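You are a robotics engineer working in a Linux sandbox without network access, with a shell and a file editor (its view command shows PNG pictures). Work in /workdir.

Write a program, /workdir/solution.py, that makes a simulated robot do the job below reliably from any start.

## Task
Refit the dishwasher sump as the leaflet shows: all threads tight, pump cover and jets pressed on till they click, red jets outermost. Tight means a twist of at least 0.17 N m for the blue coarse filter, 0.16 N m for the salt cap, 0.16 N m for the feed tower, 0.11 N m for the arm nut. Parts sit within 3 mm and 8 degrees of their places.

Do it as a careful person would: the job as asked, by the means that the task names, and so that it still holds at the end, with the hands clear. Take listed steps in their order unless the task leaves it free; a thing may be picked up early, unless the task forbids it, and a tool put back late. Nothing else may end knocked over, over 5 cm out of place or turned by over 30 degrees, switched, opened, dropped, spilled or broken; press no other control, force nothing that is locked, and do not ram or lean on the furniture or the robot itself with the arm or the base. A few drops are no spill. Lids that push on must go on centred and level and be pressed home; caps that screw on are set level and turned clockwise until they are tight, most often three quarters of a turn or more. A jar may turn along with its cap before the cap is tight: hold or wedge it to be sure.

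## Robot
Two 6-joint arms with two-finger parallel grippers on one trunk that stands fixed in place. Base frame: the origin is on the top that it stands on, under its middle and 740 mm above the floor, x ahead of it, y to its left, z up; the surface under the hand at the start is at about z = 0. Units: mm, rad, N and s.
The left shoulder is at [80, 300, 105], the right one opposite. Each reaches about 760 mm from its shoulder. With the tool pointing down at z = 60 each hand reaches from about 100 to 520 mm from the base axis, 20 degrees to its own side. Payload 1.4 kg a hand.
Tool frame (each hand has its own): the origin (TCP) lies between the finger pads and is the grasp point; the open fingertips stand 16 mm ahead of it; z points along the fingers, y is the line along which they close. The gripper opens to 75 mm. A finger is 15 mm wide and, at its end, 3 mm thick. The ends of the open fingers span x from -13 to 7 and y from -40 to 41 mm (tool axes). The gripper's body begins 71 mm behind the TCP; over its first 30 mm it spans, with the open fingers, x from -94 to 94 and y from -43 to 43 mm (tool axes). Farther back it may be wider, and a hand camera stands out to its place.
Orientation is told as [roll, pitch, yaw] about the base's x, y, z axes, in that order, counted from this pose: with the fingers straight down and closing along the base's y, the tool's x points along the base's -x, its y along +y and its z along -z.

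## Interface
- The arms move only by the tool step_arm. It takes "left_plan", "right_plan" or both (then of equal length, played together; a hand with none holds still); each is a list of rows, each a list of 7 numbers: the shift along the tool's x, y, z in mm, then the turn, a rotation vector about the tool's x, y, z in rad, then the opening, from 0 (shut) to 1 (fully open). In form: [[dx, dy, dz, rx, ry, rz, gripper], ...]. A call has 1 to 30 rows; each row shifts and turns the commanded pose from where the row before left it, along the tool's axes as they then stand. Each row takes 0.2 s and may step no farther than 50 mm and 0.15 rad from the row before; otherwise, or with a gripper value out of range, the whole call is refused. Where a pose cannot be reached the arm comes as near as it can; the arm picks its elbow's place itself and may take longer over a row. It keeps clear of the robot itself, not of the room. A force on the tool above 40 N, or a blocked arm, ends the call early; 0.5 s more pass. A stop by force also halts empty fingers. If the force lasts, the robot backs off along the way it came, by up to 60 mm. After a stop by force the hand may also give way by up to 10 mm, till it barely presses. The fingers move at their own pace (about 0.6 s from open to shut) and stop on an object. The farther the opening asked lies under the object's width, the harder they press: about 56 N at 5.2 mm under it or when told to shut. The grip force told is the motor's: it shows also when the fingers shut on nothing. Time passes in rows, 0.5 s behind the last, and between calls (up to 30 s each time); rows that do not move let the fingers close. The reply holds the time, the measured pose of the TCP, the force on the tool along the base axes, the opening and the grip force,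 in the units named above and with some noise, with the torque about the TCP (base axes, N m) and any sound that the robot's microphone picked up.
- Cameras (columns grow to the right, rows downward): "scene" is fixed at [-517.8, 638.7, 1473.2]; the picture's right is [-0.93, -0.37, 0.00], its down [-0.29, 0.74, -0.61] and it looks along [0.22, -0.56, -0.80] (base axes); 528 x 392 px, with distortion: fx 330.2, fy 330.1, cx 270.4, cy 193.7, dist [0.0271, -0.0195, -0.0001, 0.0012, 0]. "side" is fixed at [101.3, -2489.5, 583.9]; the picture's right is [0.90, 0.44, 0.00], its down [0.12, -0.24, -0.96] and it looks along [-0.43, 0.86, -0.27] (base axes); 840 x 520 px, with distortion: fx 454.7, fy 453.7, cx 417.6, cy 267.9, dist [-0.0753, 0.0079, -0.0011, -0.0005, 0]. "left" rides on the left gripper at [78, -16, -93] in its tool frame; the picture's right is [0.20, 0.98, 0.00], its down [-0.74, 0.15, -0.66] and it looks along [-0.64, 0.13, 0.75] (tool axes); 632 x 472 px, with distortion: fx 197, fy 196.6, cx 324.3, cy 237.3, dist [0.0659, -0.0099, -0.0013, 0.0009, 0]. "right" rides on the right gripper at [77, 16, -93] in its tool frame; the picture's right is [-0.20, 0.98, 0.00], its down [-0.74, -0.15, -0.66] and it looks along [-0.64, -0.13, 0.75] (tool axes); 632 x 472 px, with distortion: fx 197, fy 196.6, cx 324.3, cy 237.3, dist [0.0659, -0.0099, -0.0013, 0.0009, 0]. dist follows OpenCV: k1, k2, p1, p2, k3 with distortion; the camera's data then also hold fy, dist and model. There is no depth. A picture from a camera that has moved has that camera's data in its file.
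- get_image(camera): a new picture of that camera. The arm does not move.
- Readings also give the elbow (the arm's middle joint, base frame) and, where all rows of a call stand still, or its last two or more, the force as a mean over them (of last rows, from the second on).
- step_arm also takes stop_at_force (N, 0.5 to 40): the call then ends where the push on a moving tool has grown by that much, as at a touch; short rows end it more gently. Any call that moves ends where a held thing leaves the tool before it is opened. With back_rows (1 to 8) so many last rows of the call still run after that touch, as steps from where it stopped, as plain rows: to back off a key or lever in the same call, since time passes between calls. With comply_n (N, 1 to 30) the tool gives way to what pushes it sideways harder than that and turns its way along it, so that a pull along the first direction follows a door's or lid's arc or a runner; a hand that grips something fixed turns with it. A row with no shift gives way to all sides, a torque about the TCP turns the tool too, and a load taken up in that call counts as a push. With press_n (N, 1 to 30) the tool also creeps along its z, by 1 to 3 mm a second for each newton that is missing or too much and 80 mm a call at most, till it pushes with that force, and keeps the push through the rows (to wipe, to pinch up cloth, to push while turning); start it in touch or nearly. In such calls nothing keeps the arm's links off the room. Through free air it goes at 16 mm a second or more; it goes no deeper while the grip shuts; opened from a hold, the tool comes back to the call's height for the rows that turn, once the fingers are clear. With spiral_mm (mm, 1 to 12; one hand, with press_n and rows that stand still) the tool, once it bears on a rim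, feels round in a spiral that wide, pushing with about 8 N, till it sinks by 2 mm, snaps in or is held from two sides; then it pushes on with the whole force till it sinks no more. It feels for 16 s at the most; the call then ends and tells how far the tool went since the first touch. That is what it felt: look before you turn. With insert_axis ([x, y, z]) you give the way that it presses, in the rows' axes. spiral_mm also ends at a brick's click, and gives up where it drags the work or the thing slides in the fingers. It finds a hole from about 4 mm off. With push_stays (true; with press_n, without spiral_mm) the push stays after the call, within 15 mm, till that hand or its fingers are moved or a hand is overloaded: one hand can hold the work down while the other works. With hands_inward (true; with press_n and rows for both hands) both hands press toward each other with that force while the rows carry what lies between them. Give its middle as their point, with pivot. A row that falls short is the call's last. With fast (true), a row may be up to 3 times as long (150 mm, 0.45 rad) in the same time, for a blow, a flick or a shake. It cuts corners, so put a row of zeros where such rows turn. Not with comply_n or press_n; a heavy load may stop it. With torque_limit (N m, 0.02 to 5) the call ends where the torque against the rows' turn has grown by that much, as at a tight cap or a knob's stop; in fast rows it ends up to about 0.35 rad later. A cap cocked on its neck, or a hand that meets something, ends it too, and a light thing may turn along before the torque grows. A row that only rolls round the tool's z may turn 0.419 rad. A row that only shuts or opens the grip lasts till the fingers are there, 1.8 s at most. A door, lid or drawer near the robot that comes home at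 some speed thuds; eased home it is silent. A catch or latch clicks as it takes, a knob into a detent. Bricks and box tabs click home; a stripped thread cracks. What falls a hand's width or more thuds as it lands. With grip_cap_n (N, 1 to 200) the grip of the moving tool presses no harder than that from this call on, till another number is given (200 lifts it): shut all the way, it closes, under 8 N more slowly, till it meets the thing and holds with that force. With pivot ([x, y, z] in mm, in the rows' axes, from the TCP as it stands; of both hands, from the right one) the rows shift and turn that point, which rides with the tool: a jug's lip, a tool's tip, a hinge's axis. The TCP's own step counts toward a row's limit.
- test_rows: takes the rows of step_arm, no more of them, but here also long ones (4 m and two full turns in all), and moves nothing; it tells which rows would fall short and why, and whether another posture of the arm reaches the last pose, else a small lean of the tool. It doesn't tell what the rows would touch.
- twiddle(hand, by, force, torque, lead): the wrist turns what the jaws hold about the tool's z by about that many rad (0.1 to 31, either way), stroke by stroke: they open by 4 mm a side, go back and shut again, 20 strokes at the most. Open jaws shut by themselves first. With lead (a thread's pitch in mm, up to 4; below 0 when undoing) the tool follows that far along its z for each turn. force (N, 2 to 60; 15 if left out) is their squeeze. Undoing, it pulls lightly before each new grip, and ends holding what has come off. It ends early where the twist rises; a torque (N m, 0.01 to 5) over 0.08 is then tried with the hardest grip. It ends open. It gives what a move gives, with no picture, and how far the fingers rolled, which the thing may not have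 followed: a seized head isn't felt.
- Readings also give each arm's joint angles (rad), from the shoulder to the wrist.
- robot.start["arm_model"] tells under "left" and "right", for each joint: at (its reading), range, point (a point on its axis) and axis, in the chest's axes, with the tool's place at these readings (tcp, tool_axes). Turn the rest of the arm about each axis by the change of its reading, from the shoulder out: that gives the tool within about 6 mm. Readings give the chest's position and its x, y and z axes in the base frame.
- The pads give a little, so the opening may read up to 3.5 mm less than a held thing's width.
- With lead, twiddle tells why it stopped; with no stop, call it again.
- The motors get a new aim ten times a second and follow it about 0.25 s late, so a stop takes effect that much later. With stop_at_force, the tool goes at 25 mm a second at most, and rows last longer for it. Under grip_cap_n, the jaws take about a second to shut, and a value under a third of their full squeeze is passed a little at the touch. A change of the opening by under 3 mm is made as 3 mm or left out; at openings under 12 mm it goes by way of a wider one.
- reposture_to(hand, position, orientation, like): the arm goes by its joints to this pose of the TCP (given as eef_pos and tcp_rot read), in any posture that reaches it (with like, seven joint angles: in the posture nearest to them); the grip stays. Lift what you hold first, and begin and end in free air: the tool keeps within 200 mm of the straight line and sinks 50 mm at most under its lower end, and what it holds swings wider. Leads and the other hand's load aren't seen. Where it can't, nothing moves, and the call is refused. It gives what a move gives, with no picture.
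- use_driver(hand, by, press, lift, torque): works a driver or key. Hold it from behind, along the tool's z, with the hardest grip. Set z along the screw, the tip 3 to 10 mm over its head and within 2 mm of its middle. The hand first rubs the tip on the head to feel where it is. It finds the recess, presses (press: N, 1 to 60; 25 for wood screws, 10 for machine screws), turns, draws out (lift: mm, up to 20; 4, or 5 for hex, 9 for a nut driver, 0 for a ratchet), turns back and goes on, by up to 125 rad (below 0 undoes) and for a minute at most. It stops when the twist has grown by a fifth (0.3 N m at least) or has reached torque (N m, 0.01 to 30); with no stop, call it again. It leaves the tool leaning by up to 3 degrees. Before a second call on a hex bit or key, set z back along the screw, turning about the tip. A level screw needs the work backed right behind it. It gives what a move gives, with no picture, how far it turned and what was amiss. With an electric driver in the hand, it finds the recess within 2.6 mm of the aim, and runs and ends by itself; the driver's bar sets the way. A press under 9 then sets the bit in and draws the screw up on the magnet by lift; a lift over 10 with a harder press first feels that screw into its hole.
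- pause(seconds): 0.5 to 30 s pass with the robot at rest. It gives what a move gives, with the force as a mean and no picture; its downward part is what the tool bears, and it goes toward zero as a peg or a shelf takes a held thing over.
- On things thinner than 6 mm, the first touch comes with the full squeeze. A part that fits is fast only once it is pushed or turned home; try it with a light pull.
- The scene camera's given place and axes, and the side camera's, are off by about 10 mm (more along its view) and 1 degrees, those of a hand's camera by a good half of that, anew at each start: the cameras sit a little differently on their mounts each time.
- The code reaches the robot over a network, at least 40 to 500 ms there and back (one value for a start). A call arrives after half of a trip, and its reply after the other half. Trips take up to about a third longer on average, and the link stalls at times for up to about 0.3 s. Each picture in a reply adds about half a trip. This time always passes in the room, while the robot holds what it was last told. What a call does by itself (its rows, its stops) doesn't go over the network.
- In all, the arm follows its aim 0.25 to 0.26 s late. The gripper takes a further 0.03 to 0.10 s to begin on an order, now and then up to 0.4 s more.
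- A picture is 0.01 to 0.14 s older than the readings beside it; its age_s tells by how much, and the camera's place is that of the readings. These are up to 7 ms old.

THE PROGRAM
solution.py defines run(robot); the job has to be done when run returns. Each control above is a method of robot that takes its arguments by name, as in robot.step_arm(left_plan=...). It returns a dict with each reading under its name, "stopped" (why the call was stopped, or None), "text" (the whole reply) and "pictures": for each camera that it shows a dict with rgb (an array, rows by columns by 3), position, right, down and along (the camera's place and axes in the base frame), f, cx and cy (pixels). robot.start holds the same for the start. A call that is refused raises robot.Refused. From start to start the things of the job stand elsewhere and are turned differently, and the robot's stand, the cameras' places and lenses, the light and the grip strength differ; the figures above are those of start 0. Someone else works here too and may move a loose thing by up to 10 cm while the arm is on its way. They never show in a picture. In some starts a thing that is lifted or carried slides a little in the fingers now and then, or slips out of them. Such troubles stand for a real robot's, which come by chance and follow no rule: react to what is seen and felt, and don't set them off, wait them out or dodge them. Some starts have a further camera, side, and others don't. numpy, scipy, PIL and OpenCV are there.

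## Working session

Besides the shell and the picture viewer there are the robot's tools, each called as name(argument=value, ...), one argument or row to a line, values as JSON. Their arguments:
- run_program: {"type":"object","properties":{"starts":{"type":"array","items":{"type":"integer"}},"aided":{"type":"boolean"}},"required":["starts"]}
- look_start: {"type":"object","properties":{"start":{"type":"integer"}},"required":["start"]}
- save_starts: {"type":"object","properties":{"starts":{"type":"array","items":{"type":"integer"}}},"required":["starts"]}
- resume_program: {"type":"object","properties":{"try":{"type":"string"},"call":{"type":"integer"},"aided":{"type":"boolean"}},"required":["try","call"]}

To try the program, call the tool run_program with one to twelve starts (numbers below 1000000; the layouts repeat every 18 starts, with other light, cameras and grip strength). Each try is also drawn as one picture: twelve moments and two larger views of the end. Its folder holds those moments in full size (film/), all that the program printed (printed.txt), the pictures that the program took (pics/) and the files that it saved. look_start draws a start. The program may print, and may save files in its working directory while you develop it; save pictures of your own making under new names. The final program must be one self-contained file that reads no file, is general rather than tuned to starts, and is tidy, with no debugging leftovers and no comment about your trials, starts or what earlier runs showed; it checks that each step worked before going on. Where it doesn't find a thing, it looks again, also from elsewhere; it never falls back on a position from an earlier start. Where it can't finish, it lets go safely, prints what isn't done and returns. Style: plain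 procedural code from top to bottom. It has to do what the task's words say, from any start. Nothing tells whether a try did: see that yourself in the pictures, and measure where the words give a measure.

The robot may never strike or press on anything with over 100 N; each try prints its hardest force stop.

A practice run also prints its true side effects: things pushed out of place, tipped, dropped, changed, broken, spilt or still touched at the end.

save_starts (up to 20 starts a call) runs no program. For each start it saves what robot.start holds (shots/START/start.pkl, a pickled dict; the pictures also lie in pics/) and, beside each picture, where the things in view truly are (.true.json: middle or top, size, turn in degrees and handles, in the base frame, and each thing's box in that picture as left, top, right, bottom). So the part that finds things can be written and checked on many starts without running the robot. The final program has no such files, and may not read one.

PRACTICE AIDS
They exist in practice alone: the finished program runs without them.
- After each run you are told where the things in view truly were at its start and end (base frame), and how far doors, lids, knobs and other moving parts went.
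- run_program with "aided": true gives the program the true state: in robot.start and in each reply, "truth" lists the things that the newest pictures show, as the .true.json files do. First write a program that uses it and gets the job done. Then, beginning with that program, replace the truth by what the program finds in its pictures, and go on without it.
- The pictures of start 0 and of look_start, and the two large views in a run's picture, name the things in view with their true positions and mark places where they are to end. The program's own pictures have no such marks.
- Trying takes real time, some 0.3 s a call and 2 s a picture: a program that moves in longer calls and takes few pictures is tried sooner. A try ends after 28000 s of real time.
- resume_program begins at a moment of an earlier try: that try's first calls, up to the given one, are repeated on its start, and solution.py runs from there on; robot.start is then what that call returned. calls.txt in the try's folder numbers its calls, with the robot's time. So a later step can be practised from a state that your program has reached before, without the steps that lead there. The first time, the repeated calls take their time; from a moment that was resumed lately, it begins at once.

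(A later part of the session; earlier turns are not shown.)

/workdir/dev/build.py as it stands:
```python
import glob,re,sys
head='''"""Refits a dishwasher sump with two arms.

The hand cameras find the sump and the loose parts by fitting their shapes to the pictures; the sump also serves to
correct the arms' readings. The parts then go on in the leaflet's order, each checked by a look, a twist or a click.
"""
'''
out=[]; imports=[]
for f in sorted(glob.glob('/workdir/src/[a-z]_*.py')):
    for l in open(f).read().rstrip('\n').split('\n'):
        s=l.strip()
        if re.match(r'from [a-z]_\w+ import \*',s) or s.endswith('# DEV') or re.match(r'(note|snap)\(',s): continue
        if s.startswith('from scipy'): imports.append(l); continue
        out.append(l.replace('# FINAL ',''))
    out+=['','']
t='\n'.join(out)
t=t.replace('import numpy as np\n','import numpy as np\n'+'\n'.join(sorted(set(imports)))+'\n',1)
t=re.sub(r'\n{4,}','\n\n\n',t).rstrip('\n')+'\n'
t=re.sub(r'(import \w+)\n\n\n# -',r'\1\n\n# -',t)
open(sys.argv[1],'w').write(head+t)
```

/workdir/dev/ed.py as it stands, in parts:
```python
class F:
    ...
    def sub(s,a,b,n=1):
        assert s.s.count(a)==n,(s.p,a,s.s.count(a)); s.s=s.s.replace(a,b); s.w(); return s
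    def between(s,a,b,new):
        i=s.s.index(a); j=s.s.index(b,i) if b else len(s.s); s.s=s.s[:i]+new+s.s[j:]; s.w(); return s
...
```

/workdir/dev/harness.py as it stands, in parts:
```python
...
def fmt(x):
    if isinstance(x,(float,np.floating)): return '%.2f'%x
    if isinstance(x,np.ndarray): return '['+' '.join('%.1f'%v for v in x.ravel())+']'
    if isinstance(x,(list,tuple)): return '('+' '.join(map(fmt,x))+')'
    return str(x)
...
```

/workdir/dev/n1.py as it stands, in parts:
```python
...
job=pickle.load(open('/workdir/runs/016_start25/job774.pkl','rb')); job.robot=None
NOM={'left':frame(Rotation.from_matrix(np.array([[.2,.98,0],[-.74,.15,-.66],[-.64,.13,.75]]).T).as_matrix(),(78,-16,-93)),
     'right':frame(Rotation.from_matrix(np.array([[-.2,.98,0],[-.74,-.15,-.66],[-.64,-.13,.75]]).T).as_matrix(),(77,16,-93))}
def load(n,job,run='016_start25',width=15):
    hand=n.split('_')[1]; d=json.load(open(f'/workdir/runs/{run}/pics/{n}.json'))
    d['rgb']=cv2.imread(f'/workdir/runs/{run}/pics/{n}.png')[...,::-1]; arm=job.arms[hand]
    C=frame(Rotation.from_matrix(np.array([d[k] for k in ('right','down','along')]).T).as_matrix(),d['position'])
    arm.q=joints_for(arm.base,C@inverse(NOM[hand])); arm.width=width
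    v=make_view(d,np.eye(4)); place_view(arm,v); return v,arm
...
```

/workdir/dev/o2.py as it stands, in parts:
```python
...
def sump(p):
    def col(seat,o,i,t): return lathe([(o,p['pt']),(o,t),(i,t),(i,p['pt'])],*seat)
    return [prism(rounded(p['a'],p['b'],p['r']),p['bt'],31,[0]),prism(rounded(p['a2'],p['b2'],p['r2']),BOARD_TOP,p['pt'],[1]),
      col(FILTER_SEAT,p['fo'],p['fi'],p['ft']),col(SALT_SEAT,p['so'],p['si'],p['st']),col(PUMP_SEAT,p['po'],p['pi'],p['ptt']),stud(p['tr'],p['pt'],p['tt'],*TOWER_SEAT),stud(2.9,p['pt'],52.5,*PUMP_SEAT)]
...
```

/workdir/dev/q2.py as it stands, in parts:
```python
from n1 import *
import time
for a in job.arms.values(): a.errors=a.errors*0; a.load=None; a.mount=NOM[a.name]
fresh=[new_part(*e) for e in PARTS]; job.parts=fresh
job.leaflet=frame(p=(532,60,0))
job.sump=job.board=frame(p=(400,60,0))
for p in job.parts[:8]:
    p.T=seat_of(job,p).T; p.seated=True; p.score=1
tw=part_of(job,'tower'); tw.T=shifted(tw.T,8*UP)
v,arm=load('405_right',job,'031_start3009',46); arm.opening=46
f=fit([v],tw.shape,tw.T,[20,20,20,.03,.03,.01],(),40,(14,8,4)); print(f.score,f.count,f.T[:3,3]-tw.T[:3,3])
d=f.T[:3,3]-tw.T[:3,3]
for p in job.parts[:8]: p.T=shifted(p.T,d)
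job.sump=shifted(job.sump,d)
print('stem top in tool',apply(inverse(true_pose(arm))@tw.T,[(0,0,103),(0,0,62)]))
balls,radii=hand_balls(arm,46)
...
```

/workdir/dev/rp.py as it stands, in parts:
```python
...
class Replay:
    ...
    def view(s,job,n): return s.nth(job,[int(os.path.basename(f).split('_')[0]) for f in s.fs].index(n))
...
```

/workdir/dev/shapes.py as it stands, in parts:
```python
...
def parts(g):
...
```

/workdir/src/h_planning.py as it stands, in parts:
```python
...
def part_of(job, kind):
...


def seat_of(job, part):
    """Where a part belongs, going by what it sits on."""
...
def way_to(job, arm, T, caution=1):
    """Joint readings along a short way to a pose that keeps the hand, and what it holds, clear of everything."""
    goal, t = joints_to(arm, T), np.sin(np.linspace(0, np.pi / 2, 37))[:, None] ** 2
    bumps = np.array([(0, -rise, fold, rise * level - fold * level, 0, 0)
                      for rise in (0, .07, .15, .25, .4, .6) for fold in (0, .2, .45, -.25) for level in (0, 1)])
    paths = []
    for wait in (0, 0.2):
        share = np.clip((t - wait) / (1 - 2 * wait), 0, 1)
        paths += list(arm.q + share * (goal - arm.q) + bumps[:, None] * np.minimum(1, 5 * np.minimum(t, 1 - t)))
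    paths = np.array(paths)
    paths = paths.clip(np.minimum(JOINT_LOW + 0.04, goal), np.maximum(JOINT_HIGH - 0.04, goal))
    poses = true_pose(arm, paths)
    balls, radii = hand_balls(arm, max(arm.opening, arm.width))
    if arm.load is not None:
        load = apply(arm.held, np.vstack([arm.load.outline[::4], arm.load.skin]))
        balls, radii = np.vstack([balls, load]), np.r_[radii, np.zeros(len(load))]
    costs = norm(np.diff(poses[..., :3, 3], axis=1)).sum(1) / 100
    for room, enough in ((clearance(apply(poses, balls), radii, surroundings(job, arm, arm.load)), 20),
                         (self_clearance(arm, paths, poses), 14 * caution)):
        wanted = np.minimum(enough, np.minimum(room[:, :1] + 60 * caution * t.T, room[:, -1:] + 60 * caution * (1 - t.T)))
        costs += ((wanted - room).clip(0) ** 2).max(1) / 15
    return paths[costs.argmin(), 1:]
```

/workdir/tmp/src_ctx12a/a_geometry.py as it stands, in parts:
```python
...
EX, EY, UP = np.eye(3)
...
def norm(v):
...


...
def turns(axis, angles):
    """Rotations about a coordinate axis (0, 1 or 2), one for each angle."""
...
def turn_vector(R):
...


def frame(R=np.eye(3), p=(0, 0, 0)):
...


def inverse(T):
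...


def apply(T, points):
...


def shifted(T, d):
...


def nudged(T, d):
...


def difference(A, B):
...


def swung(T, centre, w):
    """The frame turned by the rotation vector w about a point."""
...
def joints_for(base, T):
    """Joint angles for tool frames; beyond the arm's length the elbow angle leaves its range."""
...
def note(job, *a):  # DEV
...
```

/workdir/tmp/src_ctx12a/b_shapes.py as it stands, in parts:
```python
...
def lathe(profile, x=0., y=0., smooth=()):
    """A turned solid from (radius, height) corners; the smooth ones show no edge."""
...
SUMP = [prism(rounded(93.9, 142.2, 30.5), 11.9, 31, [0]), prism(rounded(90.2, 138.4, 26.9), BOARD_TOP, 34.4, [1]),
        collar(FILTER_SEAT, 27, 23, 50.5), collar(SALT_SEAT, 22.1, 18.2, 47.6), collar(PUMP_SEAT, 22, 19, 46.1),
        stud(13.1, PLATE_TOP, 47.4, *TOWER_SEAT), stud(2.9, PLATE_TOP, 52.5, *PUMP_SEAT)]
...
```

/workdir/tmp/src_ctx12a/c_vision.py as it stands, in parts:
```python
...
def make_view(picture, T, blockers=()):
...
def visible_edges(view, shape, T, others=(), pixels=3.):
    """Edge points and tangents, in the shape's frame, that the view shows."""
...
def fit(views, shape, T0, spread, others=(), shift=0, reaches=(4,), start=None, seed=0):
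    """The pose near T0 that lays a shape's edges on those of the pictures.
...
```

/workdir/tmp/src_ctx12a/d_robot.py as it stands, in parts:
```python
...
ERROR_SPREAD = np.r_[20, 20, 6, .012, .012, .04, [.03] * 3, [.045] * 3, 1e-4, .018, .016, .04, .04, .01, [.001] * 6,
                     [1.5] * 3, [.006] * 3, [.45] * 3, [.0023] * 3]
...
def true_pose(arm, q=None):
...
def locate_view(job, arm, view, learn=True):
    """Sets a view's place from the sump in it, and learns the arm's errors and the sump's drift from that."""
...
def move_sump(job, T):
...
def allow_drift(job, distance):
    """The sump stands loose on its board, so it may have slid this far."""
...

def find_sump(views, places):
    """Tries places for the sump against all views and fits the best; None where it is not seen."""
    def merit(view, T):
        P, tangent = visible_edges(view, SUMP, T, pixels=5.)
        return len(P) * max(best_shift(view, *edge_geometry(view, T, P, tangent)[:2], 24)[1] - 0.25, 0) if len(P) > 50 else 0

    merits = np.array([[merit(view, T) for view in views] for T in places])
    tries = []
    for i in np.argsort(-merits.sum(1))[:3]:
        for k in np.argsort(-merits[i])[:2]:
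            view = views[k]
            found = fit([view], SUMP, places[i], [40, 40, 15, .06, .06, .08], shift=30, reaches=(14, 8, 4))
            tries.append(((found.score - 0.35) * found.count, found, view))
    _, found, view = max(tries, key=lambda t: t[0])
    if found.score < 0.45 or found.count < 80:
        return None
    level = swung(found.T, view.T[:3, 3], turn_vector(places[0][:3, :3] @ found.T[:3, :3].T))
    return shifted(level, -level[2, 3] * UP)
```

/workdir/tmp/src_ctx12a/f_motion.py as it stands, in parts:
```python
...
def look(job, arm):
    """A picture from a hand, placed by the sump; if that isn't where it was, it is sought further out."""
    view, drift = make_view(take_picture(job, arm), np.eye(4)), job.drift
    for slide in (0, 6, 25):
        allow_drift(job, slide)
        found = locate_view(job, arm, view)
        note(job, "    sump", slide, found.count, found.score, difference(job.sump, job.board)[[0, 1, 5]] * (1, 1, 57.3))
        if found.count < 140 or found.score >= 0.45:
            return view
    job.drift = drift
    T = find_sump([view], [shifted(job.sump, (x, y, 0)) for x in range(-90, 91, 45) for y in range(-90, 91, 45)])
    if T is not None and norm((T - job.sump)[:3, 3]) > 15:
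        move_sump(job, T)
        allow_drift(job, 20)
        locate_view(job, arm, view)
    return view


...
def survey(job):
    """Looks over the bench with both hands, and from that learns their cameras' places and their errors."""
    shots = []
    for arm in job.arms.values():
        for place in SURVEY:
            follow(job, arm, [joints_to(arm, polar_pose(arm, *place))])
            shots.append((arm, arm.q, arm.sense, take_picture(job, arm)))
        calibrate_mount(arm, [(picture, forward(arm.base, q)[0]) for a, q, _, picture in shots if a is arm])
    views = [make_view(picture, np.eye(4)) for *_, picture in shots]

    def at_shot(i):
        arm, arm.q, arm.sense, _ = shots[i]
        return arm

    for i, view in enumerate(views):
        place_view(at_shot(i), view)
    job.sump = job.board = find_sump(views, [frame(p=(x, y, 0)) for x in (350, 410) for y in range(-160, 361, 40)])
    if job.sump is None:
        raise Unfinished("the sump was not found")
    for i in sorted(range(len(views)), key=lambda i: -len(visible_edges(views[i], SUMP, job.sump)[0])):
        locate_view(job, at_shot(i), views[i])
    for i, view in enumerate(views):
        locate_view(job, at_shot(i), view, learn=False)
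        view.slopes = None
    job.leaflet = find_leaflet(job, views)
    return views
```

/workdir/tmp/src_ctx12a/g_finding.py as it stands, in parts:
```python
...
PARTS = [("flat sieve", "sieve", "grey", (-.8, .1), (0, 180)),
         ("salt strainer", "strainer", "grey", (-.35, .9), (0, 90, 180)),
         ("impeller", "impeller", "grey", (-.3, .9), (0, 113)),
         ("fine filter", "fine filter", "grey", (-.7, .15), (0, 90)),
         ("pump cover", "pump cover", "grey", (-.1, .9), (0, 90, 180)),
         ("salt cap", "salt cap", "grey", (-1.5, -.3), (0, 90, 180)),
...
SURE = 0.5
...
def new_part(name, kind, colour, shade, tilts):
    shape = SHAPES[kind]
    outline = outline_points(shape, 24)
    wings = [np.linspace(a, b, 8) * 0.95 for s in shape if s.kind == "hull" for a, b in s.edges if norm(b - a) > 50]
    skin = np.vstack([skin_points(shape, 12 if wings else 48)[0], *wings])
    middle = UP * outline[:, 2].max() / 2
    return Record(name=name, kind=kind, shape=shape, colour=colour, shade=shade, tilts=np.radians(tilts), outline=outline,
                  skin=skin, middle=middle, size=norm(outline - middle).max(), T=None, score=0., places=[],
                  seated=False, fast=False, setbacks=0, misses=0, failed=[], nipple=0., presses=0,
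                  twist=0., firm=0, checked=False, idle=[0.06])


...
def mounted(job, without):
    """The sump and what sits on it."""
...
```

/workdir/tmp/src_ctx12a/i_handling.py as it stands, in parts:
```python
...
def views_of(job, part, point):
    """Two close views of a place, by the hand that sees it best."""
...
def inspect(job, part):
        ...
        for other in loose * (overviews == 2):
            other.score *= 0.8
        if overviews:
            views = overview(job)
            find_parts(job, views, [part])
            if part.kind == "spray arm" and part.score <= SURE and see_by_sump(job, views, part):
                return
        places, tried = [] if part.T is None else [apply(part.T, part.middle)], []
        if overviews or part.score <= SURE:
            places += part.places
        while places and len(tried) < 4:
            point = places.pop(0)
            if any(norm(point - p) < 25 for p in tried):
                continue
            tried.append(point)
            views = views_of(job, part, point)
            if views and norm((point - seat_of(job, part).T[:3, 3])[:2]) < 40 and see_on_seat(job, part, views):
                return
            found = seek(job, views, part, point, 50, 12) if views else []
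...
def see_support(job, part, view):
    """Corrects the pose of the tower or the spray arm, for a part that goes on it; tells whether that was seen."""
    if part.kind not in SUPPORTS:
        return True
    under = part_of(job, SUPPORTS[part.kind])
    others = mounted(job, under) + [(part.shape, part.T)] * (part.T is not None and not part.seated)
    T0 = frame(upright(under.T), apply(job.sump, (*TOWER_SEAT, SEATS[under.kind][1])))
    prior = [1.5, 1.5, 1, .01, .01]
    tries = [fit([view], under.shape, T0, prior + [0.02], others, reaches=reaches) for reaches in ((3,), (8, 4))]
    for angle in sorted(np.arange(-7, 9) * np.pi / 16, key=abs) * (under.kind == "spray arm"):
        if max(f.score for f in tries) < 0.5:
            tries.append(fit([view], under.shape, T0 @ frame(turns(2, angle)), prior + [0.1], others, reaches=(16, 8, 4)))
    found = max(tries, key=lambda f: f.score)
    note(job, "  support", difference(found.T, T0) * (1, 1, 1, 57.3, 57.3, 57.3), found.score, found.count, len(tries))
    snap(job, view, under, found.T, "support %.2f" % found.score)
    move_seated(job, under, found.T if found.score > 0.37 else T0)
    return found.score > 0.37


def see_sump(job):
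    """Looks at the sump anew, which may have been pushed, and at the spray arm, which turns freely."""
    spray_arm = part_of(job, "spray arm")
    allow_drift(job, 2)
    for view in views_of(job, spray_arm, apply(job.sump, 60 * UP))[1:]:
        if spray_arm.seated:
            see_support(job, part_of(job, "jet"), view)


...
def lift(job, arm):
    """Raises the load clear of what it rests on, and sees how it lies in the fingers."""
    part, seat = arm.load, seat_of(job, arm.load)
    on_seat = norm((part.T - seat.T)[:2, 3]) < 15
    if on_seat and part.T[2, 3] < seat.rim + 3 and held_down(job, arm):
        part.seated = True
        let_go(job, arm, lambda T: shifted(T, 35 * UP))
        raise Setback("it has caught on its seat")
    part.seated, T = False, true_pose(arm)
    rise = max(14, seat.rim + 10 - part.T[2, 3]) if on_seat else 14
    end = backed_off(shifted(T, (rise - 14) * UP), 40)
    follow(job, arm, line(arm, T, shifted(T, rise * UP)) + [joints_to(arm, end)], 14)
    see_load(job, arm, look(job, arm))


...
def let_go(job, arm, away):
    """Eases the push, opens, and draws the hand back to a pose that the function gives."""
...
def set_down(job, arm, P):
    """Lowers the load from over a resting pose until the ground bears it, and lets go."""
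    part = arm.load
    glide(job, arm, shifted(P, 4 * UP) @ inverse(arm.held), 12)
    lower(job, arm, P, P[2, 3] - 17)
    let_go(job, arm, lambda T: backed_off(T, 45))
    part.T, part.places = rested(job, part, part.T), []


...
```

```bash
cd /workdir; cat > dev/p12.py <<'E'
from ed import F
F('src/h_planning.py').sub("costs += ((wanted - room).clip(0) ** 2).max(1) / 15","costs += ((wanted - room).clip(0) ** 2 / (3 + 0.6 * wanted.clip(0, 20))).max(1)")
F('src/d_robot.py').sub("""    level = swung(found.T, view.T[:3, 3], turn_vector(places[0][:3, :3] @ found.T[:3, :3].T))
""","""    level = swung(found.T, view.T[:3, 3], min((difference(T, found.T)[3:] for T in places), key=norm))
""")
F('src/f_motion.py').sub("""    T = find_sump([view], [shifted(job.sump, (x, y, 0)) for x in range(-90, 91, 45) for y in range(-90, 91, 45)])
    if T is not None and norm((T - job.sump)[:3, 3]) > 15:
""","""    T = find_sump([view], [nudged(job.sump, np.array([x, y, 0, 0, 0, yaw])) for x in range(-90, 91, 45)
                           for y in range(-90, 91, 45) for yaw in np.linspace(-0.45, 0.45, 7)])
    if T is not None and norm(difference(T, job.sump) * (1, 1, 0, 0, 0, 140)) > 15:
""")
f=F('src/i_handling.py')
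f.sub("""    tries = [fit([view], under.shape, T0, prior + [0.02], others, reaches=reaches) for reaches in ((3,), (8, 4))]
    for angle in sorted(np.arange(-7, 9) * np.pi / 16, key=abs) * (under.kind == "spray arm"):
        if max(f.score for f in tries) < 0.5:
            tries.append(fit([view], under.shape, T0 @ frame(turns(2, angle)), prior + [0.1], others, reaches=(16, 8, 4)))
""","""    tries = [fit([view], under.shape, T0, prior + [0.02], others, reaches=reaches) for reaches in ((3,), (8, 4))]
    for angle in sorted(np.arange(-7, 9) * np.pi / 16, key=abs) * (under.kind == "spray arm"):
        if max(f.score for f in tries) < 0.5:
            turned = fit([view], under.shape, T0 @ frame(turns(2, angle)), prior + [0.1], others, reaches=(16, 8, 4))
            tries += [turned] * (norm(difference(turned.T, T0)[3:]) < 0.3 or turned.score > 0.48 and turned.count > 120)
""".replace("tries += [turned] * (norm(difference(turned.T, T0)[3:]) < 0.3 or turned.score > 0.48 and turned.count > 120)",
"if norm(difference(turned.T, T0)[3:]) < 0.3 or turned.score > 0.48 and turned.count > 120:\n                tries.append(turned)"))
f.sub("""        if overviews or part.score <= SURE:
            places += part.places
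""","""        if part.placed:
            places.append(apply(seat_of(job, part).T, part.middle))
        if overviews or part.score <= SURE:
            places += part.places
""")
f.sub("""    part.seated, T = False, true_pose(arm)
""","""    part.seated, part.placed, T = False, False, true_pose(arm)
""")
f.sub("""    part = arm.load
    let_go(job, arm, lambda T: shifted(T, 35 * UP))
    allow_drift""","""    part, part.placed = arm.load, True
    let_go(job, arm, lambda T: shifted(T, 35 * UP))
    allow_drift""".replace("part, part.placed = arm.load, True","part = arm.load\n    part.placed = True"))
F('src/g_finding.py').sub("seated=False, fast=False,","placed=False, seated=False, fast=False,")
E
cd dev; python p12.py; python q2.py | cut -c1-40
cat > q3.py <<'E'
from n1 import *
import time,glob,copy,f_motion,i_handling
def setup(y,n):
    for a in job.arms.values():
        a.errors=a.errors*0; a.load=None; a.mount=NOM[a.name]; a.cov=np.diag(np.r_[[4]*3,[.004]*3,[.008]*6,[1e-4]*12,[1.5]*3,[.006]*3,[.45]*3,[.0023]*3]**2)
    job.parts=[new_part(*e) for e in PARTS]; job.leaflet=frame(p=(532,y,0)); job.sump=job.board=frame(p=(400,y,0)); job.drift=np.zeros((6,6))
    for p in job.parts[:n]:
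        p.T=seat_of(job,p).T; p.seated=True; p.score=1
def pic(run,n):
    d=json.load(open(f'/workdir/runs/{run}/pics/{n}.json')); d['rgb']=cv2.imread(f'/workdir/runs/{run}/pics/{n}.png')[...,::-1]; return d
for n in ('412_left','414_left','416_left','418_left','422_left'):
    setup(60,8); v,arm=load(n,job,'031_start3009',75)
    f_motion.take_picture=lambda job,arm: pic('031_start3009',n)
    t0=time.time(); v=look(job,arm); f=locate_view(job,arm,v)
    print(n,fmt(difference(job.sump,job.board)*(1,1,1,57,57,57)),'%.2f %d %.1fs'%(f.score,f.count,time.time()-t0))
for n,w in (('747_right',15),('756_right',27)):
  for k in range(4):
    setup(110,11); sa=part_of(job,'spray arm'); sa.T=sa.T@frame(turns(2,np.pi/2))
    v,arm=load(n,job,'031_start3002',w)
    shape=part_of(job,'tower').shape; tw=part_of(job,'tower')
    f=max((fit([v],tw.shape,tw.T,[15,15,15,.03,.03,.01],mounted(job,tw),40,(14,8,4),seed=s) for s in range(2)),key=lambda f:f.score)
    C=nudged(tw.T,np.random.default_rng(k).standard_normal(6)*(2,2,2,.01,.01,.02)*(k>0))@inverse(f.T); v.T=C@v.T; v.blockers=[(v.blockers[0][0],C@v.tool)]
    T0=sa.T; out=[]
    for a in np.arange(-7,9)*np.pi/16:
        g=fit([v],sa.shape,T0@frame(turns(2,a)),[1.5,1.5,1,.01,.01,.1],mounted(job,sa),reaches=(16,8,4))
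        if g.score>.33: out.append('%d:%.2f/%d'%(57.3*difference(g.T,T0)[5],g.score,g.count))
    print(n,'tower %.2f'%f.score,*out)
E
python q3.py 2>&1 | tail -20
```

```text
0.5872891689222774 224 [ -0.8 -11.9  -2.
stem top in tool [[-15.2  -5.7  -2.6]
 [ 14.9  -4.5  25.2]]
0 start 8.7 least 8.4 at 20 0.37s [414.1
1 start 5.6 least 3.0 at 21 0.40s [413.0
2 start 10.4 least 10.4 at 0 0.40s [418.
3 start 8.6 least 8.6 at 0 0.34s [412.7 
4 start 6.8 least 3.2 at 20 0.39s [413.4
5 start 10.4 least 10.4 at 0 0.44s [415.
6 start 9.8 least 9.8 at 0 0.35s [413.5 
7 start 7.2 least 7.2 at 0 0.38s [412.9 
8 start 5.7 least 5.7 at 0 0.40s [412.1 
9 start 9.3 least 9.3 at 0 0.37s [414.9 
10 start 10.2 least 10.2 at 0 0.36s [414
11 start 5.4 least 5.4 at 0 0.36s [412.8
412_left [0.0 0.0 0.0 0.0 0.0 0.0] 0.26 185 0.9s
414_left [0.0 0.0 0.0 0.0 0.0 0.0] 0.16 102 0.1s
416_left [0.0 0.0 0.0 0.0 0.0 0.0] 0.24 158 0.8s
418_left [0.0 0.0 0.0 0.0 0.0 0.0] 0.25 205 0.9s
422_left [0.0 0.0 0.0 0.0 0.0 0.0] 0.20 100 0.1s
747_right tower 0.24
747_right tower 0.24
747_right tower 0.24
747_right tower 0.24
756_right tower 0.40
756_right tower 0.40
756_right tower 0.40
756_right tower 0.40
```

```bash
cd /workdir/dev; cat > rp.py <<'E'
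from n1 import *
import time,glob,copy,f_motion,i_handling,os
def pic(run,n):
    d=json.load(open(f'/workdir/runs/{run}/pics/{n}.json')); d['rgb']=cv2.imread(f'/workdir/runs/{run}/pics/{n}.png')[...,::-1]; return d
def names_of(run):
    names=sorted([os.path.basename(f)[:-4] for f in glob.glob(f'/workdir/runs/{run}/pics/*.png')],key=lambda n:int(n.split('_')[0])); return [n for n in names if int(n.split('_')[0])>0]
def goto(job,run,n,width=75):
    hand=n.split('_')[1]; d=pic(run,n); arm=job.arms[hand]
    C=frame(Rotation.from_matrix(np.array([d[k] for k in ('right','down','along')]).T).as_matrix(),d['position'])
    arm.q=joints_for(arm.base,C@inverse(NOM[hand])); arm.width=width
    f_motion.take_picture=lambda job,arm: d
    return arm
def surveyed(run):
    p=f'/workdir/tmp/{run}.pkl'
    if os.path.exists(p): return pickle.load(open(p,'rb'))
    j=copy.deepcopy(job); j.parts=[new_part(*e) for e in PARTS]; j.drift=np.zeros((6,6))
    for a in j.arms.values(): a.errors=a.errors*0; a.cov=np.diag(ERROR_SPREAD**2); a.load=None; a.sense=a.sense*0
    it=iter(names_of(run)); f_motion.follow=lambda job,arm,qs: goto(job,run,next(it))
    survey(j); pickle.dump(j,open(p,'wb')); return j
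def seat(j,n):
    for p in j.parts[:n]:
        p.T=seat_of(j,p).T; p.seated=True; p.score=1
E
cat > q3.py <<'E'
from rp import *
run='031_start3009'; j0=surveyed(run); N=names_of(run); seat(j0,8); print(fmt(j0.sump[:3,3]))
for k in (66,67,68,78,79,80,83,84): a=goto(j0,run,N[k]); f=locate_view(j0,a,make_view(pic(run,N[k]),np.eye(4))); print(k,'%.2f %d'%(f.score,f.count),end='; ')
print()
for k in (85,86,87,88,89,90,91,92,96,97):
    j=copy.deepcopy(j0); arm=goto(j,run,N[k])
    t0=time.time(); v=look(j,arm); f=locate_view(j,arm,v)
    print(k,fmt(difference(j.sump,j.board)*(1,1,1,57,57,57)),'%.2f %d %.1fs'%(f.score,f.count,time.time()-t0))
E
cat > q4.py <<'E'
from rp import *
run='031_start3002'; j0=surveyed(run); N=names_of(run); seat(j0,11); print(fmt(j0.sump[:3,3]))
sa=part_of(j0,'spray arm'); sa.T=sa.T@frame(turns(2,np.pi/2))
for k in (117,118,119,120,121,128,129,130,131,132): a=goto(j0,run,N[k],20); f=locate_view(j0,a,make_view(pic(run,N[k]),np.eye(4))); print(k,'%.2f %d'%(f.score,f.count),end='; ')
print()
for k,w in ((133,15),(135,27),(139,75)):
    j=copy.deepcopy(j0); arm=goto(j,run,N[k],w); v=look(j,arm); sa=part_of(j,'spray arm'); T0=sa.T; out=[]
    for a in np.arange(-7,9)*np.pi/16:
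        g=fit([v],sa.shape,T0@frame(turns(2,a)),[1.5,1.5,1,.01,.01,.1],mounted(j,sa),reaches=(16,8,4))
        if g.score>.25: out.append('%d:%.2f/%d'%(57.3*difference(g.T,T0)[5],g.score,g.count))
    print(k,*out)
E
python q3.py > ../tmp/q3.txt 2>&1 & python q4.py 2>&1 | tail; wait; tail -14 ../tmp/q3.txt
```

```text
[407.9 98.7 0.0]
117 0.72 62; 118 0.64 74; 119 0.49 69; 120 0.51 83; 121 0.47 54; 128 0.45 93; 129 0.27 27; 130 0.65 46; 131 0.71 28; 132 0.68 42; 
133 -68:0.26/240 -57:0.27/238 -42:0.27/228 -24:0.32/234 -3:0.45/247 -2:0.52/255 -2:0.52/256 -2:0.51/256 18:0.35/296 24:0.32/318 75:0.26/430 82:0.32/463
135 -67:0.36/217 -52:0.42/216 -55:0.40/217 -43:0.45/207 -21:0.42/198 1:0.38/190 7:0.41/193 5:0.40/191 9:0.41/193 50:0.30/287 77:0.58/571 83:0.41/352
139 -51:0.27/242 -35:0.28/234 -1:0.47/229 0:0.47/230 0:0.47/230 24:0.25/221 31:0.26/221 75:0.26/241
[402.9 52.9 0.0]
66 0.61 58; 67 0.55 93; 68 0.56 24; 78 0.69 35; 79 0.81 16; 80 0.71 40; 83 0.71 96; 84 0.73 49; 
85 [0.0 0.0 0.0 0.0 0.0 0.0] 0.11 96 0.0s
86 [0.0 0.0 0.0 0.0 0.0 0.0] 0.18 104 0.0s
87 [0.0 0.0 0.0 0.0 0.0 0.0] 0.15 114 0.0s
88 [0.0 0.0 0.0 0.0 0.0 0.0] 0.13 86 0.0s
89 [0.0 0.0 0.0 0.0 0.0 0.0] 0.17 66 0.0s
90 [0.0 0.0 0.0 0.0 0.0 0.0] 0.12 69 0.0s
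91 [0.0 0.0 0.0 0.0 0.0 0.0] 0.18 117 0.0s
92 [0.0 0.0 0.0 0.0 0.0 0.0] 0.14 98 0.0s
96 [0.0 0.0 0.0 0.0 0.0 0.0] 0.14 36 0.0s
97 [0.0 0.0 0.0 0.0 0.0 0.0] 0.15 98 0.0s
```

```bash
cd /workdir; cat > dev/p13.py <<'E'
from ed import F
f=F('src/i_handling.py')
f.between("    for angle in sorted(np.arange(-7, 9) * np.pi / 16, key=abs)","    found = max(tries, key=lambda f: f.score)\n    note(job, \"  support",
"""    steps = range(-7, 9) if view.T[2, 3] > T0[2, 3] + 70 else range(-1, 2)
    for angle in sorted(np.array(steps) * np.pi / 16, key=abs) * (under.kind == "spray arm"):
        if max(f.score for f in tries) < 0.5:
            tries.append(fit([view], under.shape, T0 @ frame(turns(2, angle)), prior + [0.1], others, reaches=(16, 8, 4)))
""")
f.sub('''    """Corrects the pose of the tower or the spray arm, for a part that goes on it; tells whether that was seen."""
''','''    """Corrects the pose of the tower or the spray arm, for a part that goes on it; tells whether that was seen.

    Only a view from above can tell that the spray arm has swung far.
    """
''')
f.sub("""    for view in views_of(job, spray_arm, apply(job.sump, 60 * UP))[1:]:
        if spray_arm.seated:
""","""    views = views_of(job, spray_arm, apply(job.sump, 60 * UP))
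    if views and fit(views, laden_sump(job), job.sump, [2, 2, 2, .01, .01, .01]).score < 0.35:
        follow_sump(job, views)
    for view in views[1:]:
        if spray_arm.seated:
""")
f=F('src/d_robot.py')
f.sub("def find_sump(views, places):","def find_sump(views, shape, places):")
f.sub("visible_edges(view, SUMP, T, pixels=5.)","visible_edges(view, shape, T, pixels=5.)")
f.sub("fit([view], SUMP, places[i], [40","fit([view], shape, places[i], [40")
f.sub("""    return shifted(level, -level[2, 3] * UP)
""","""    return shifted(level, -level[2, 3] * UP)


def laden_sump(job):
    \"\"\"The sump and the round parts that sit on it, as one shape.\"\"\"
    feet = [(p.shape[0], apply(inverse(job.sump), p.T[:3, 3])) for p in job.parts if p.seated and p.kind != "jet"]
    return SUMP + [lathe(solid.profile + (0, z), x, y, solid.smooth) for solid, (x, y, z) in feet]


def follow_sump(job, views):
    \"\"\"Seeks a sump that has been pushed or turned, in views from the pose that one arm now has and from earlier ones.\"\"\"
    places = [nudged(job.sump, np.array([x, y, 0, 0, 0, yaw])) for x in range(-90, 91, 45) for y in range(-90, 91, 45)
              for yaw in np.linspace(-0.45, 0.45, 7)]
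    T = find_sump(views, laden_sump(job), places)
    if T is not None and norm(difference(T, job.sump) * (1, 1, 0, 0, 0, 140)) > 15:
        move_sump(job, T)
        allow_drift(job, 20)
        locate_view(job, views[-1].arm, views[-1])
""".replace(", in views from the pose that one arm now has and from earlier ones.","; the last of the views is from where its hand now is."))
f=F('src/f_motion.py')
f.between("    T = find_sump([view], [nudged","    return view\n\n\ndef polar_pose","    follow_sump(job, [view])\n")
f.sub("find_sump(views, [frame(p=(x, y, 0))","find_sump(views, SUMP, [frame(p=(x, y, 0))")
E
cd dev; python p13.py; cat > q3.py <<'E'
from rp import *
run='031_start3009'; j0=surveyed(run); N=names_of(run); seat(j0,7); print(fmt(j0.sump[:3,3]))
for k in (66,67,68,78,79,80,83,84): a=goto(j0,run,N[k]); f=locate_view(j0,a,make_view(pic(run,N[k]),np.eye(4)))
for ks in ((86,87),(88,89),(87,88),(91,92),(96,97)):
    j=copy.deepcopy(j0); t0=time.time(); vs=[look(j,goto(j,run,N[k])) for k in ks]
    s=fit(vs,laden_sump(j),j.sump,[2,2,2,.01,.01,.01]).score
    follow_sump(j,vs); a=fmt(difference(j.sump,j.board)*(1,1,1,57,57,57))
    vs=[look(j,goto(j,run,N[k])) for k in (88,89)]
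    print(ks,'%.2f'%s,a,fmt(difference(j.sump,j.board)*(1,1,1,57,57,57)),'%.2f %.1fs'%(fit(vs,laden_sump(j),j.sump,[2,2,2,.01,.01,.01]).score,time.time()-t0))
E
cat > q4.py <<'E'
from rp import *
run='031_start3002'; j0=surveyed(run); N=names_of(run); seat(j0,11); print(fmt(j0.sump[:3,3]))
sa=part_of(j0,'spray arm'); sa.T=sa.T@frame(turns(2,np.pi/2))
for ks in ((138,139),(142,143),(143,144)):
    j=copy.deepcopy(j0); t0=time.time(); vs=[look(j,goto(j,run,N[k])) for k in ks]
    s=fit(vs,laden_sump(j),j.sump,[2,2,2,.01,.01,.01]).score
    follow_sump(j,vs); print(ks,'%.2f'%s,fmt(difference(j.sump,j.board)*(1,1,1,57,57,57)),[int(v.T[2,3]) for v in vs],'%.1fs'%(time.time()-t0))
for k in (117,121,133,135): print(k,int(look(j0,goto(j0,run,N[k])).T[2,3]))
E
python q3.py > ../tmp/q3.txt 2>&1 & python q4.py 2>&1 | tail; wait; tail -14 ../tmp/q3.txt
```

```text
[407.9 98.7 0.0]
(138, 139) 0.46 [0.0 0.0 0.0 0.0 0.0 0.0] [247, 249] 5.7s
(142, 143) 0.46 [0.0 0.0 0.0 0.0 0.0 0.0] [310, 311] 5.9s
(143, 144) 0.49 [0.0 0.0 0.0 0.0 0.0 0.0] [311, 280] 5.6s
117 204
121 219
133 106
135 125
[402.9 52.9 0.0]
(86, 87) 0.49 [9.1 -68.9 0.0 0.0 -0.0 -16.0] [7.9 -69.6 0.0 0.0 -0.0 -16.1] 0.55 6.7s
(88, 89) 0.17 [6.1 -70.6 0.0 0.0 -0.0 -16.2] [6.5 -70.8 0.0 0.0 -0.0 -16.2] 0.55 4.3s
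(87, 88) 0.15 [6.6 -71.2 0.0 0.0 -0.0 -16.5] [6.5 -71.0 0.0 0.0 -0.0 -16.3] 0.55 4.3s
(91, 92) 0.58 [7.5 -70.1 0.0 0.0 -0.0 -16.0] [6.9 -70.6 0.0 0.0 -0.0 -16.3] 0.55 5.2s
(96, 97) 0.14 [7.2 -71.1 0.0 0.0 -0.0 -16.0] [6.8 -70.9 0.0 0.0 -0.0 -16.2] 0.55 3.0s
```

```bash
cd /workdir; python dev/build.py solution.py; python dev/lint.py solution.py; python -c "import solution"; python -m pyflakes solution.py 2>/dev/null | head; diff tmp/solution_031.py solution.py; cp solution.py tmp/solution_032.py
```

```text
unused top: ['run']
unused fields: set()
long lines: [] lines 2201
613c613
< def find_sump(views, places):
---
> def find_sump(views, shape, places):
616c616
<         P, tangent = visible_edges(view, SUMP, T, pixels=5.)
---
>         P, tangent = visible_edges(view, shape, T, pixels=5.)
624c624
<             found = fit([view], SUMP, places[i], [40, 40, 15, .06, .06, .08], shift=30, reaches=(14, 8, 4))
---
>             found = fit([view], shape, places[i], [40, 40, 15, .06, .06, .08], shift=30, reaches=(14, 8, 4))
629c629
<     level = swung(found.T, view.T[:3, 3], turn_vector(places[0][:3, :3] @ found.T[:3, :3].T))
---
>     level = swung(found.T, view.T[:3, 3], min((difference(T, found.T)[3:] for T in places), key=norm))
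632a633,649
> def laden_sump(job):
>     """The sump and the round parts that sit on it, as one shape."""
>     feet = [(p.shape[0], apply(inverse(job.sump), p.T[:3, 3])) for p in job.parts if p.seated and p.kind != "jet"]
>     return SUMP + [lathe(solid.profile + (0, z), x, y, solid.smooth) for solid, (x, y, z) in feet]
> 
> 
> def follow_sump(job, views):
>     """Seeks a sump that has been pushed or turned; the last of the views is from where its hand now is."""
>     places = [nudged(job.sump, np.array([x, y, 0, 0, 0, yaw])) for x in range(-90, 91, 45) for y in range(-90, 91, 45)
>               for yaw in np.linspace(-0.45, 0.45, 7)]
>     T = find_sump(views, laden_sump(job), places)
>     if T is not None and norm(difference(T, job.sump) * (1, 1, 0, 0, 0, 140)) > 15:
>         move_sump(job, T)
>         allow_drift(job, 20)
>         locate_view(job, views[-1].arm, views[-1])
> 
> 
826,830c843
<     T = find_sump([view], [shifted(job.sump, (x, y, 0)) for x in range(-90, 91, 45) for y in range(-90, 91, 45)])
<     if T is not None and norm((T - job.sump)[:3, 3]) > 15:
<         move_sump(job, T)
<         allow_drift(job, 20)
<         locate_view(job, arm, view)
---
>     follow_sump(job, [view])
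860c873
<     job.sump = job.board = find_sump(views, [frame(p=(x, y, 0)) for x in (350, 410) for y in range(-160, 361, 40)])
---
>     job.sump = job.board = find_sump(views, SUMP, [frame(p=(x, y, 0)) for x in (350, 410) for y in range(-160, 361, 40)])
909c922
<                   seated=False, fast=False, setbacks=0, misses=0, failed=[], nipple=0., presses=0,
---
>                   placed=False, seated=False, fast=False, setbacks=0, misses=0, failed=[], nipple=0., presses=0,
1505c1518
<     goal, t = joints_to(arm, T), np.linspace(0, 1, 21)[:, None]
---
>     goal, t = joints_to(arm, T), np.sin(np.linspace(0, np.pi / 2, 37))[:, None] ** 2
1523c1536
<         costs += ((wanted - room).clip(0) ** 2).max(1) / 15
---
>         costs += ((wanted - room).clip(0) ** 2 / (3 + 0.6 * wanted.clip(0, 20))).max(1)
1589a1603,1604
>         if part.placed:
>             places.append(apply(seat_of(job, part).T, part.middle))
1652c1667,1670
<     """Corrects the pose of the tower or the spray arm, for a part that goes on it; tells whether that was seen."""
---
>     """Corrects the pose of the tower or the spray arm, for a part that goes on it; tells whether that was seen.
> 
>     Only a view from above can tell that the spray arm has swung far.
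>     """
1660c1678,1679
<     for angle in sorted(np.arange(-7, 9) * np.pi / 16, key=abs) * (under.kind == "spray arm"):
---
>     steps = range(-7, 9) if view.T[2, 3] > T0[2, 3] + 70 else range(-1, 2)
>     for angle in sorted(np.array(steps) * np.pi / 16, key=abs) * (under.kind == "spray arm"):
1672c1691,1694
<     for view in views_of(job, spray_arm, apply(job.sump, 60 * UP))[1:]:
---
>     views = views_of(job, spray_arm, apply(job.sump, 60 * UP))
>     if views and fit(views, laden_sump(job), job.sump, [2, 2, 2, .01, .01, .01]).score < 0.35:
>         follow_sump(job, views)
>     for view in views[1:]:
1763c1785
<     part.seated, T = False, true_pose(arm)
---
>     part.seated, part.placed, T = False, False, true_pose(arm)
1963a1986
>     part.placed = True
```

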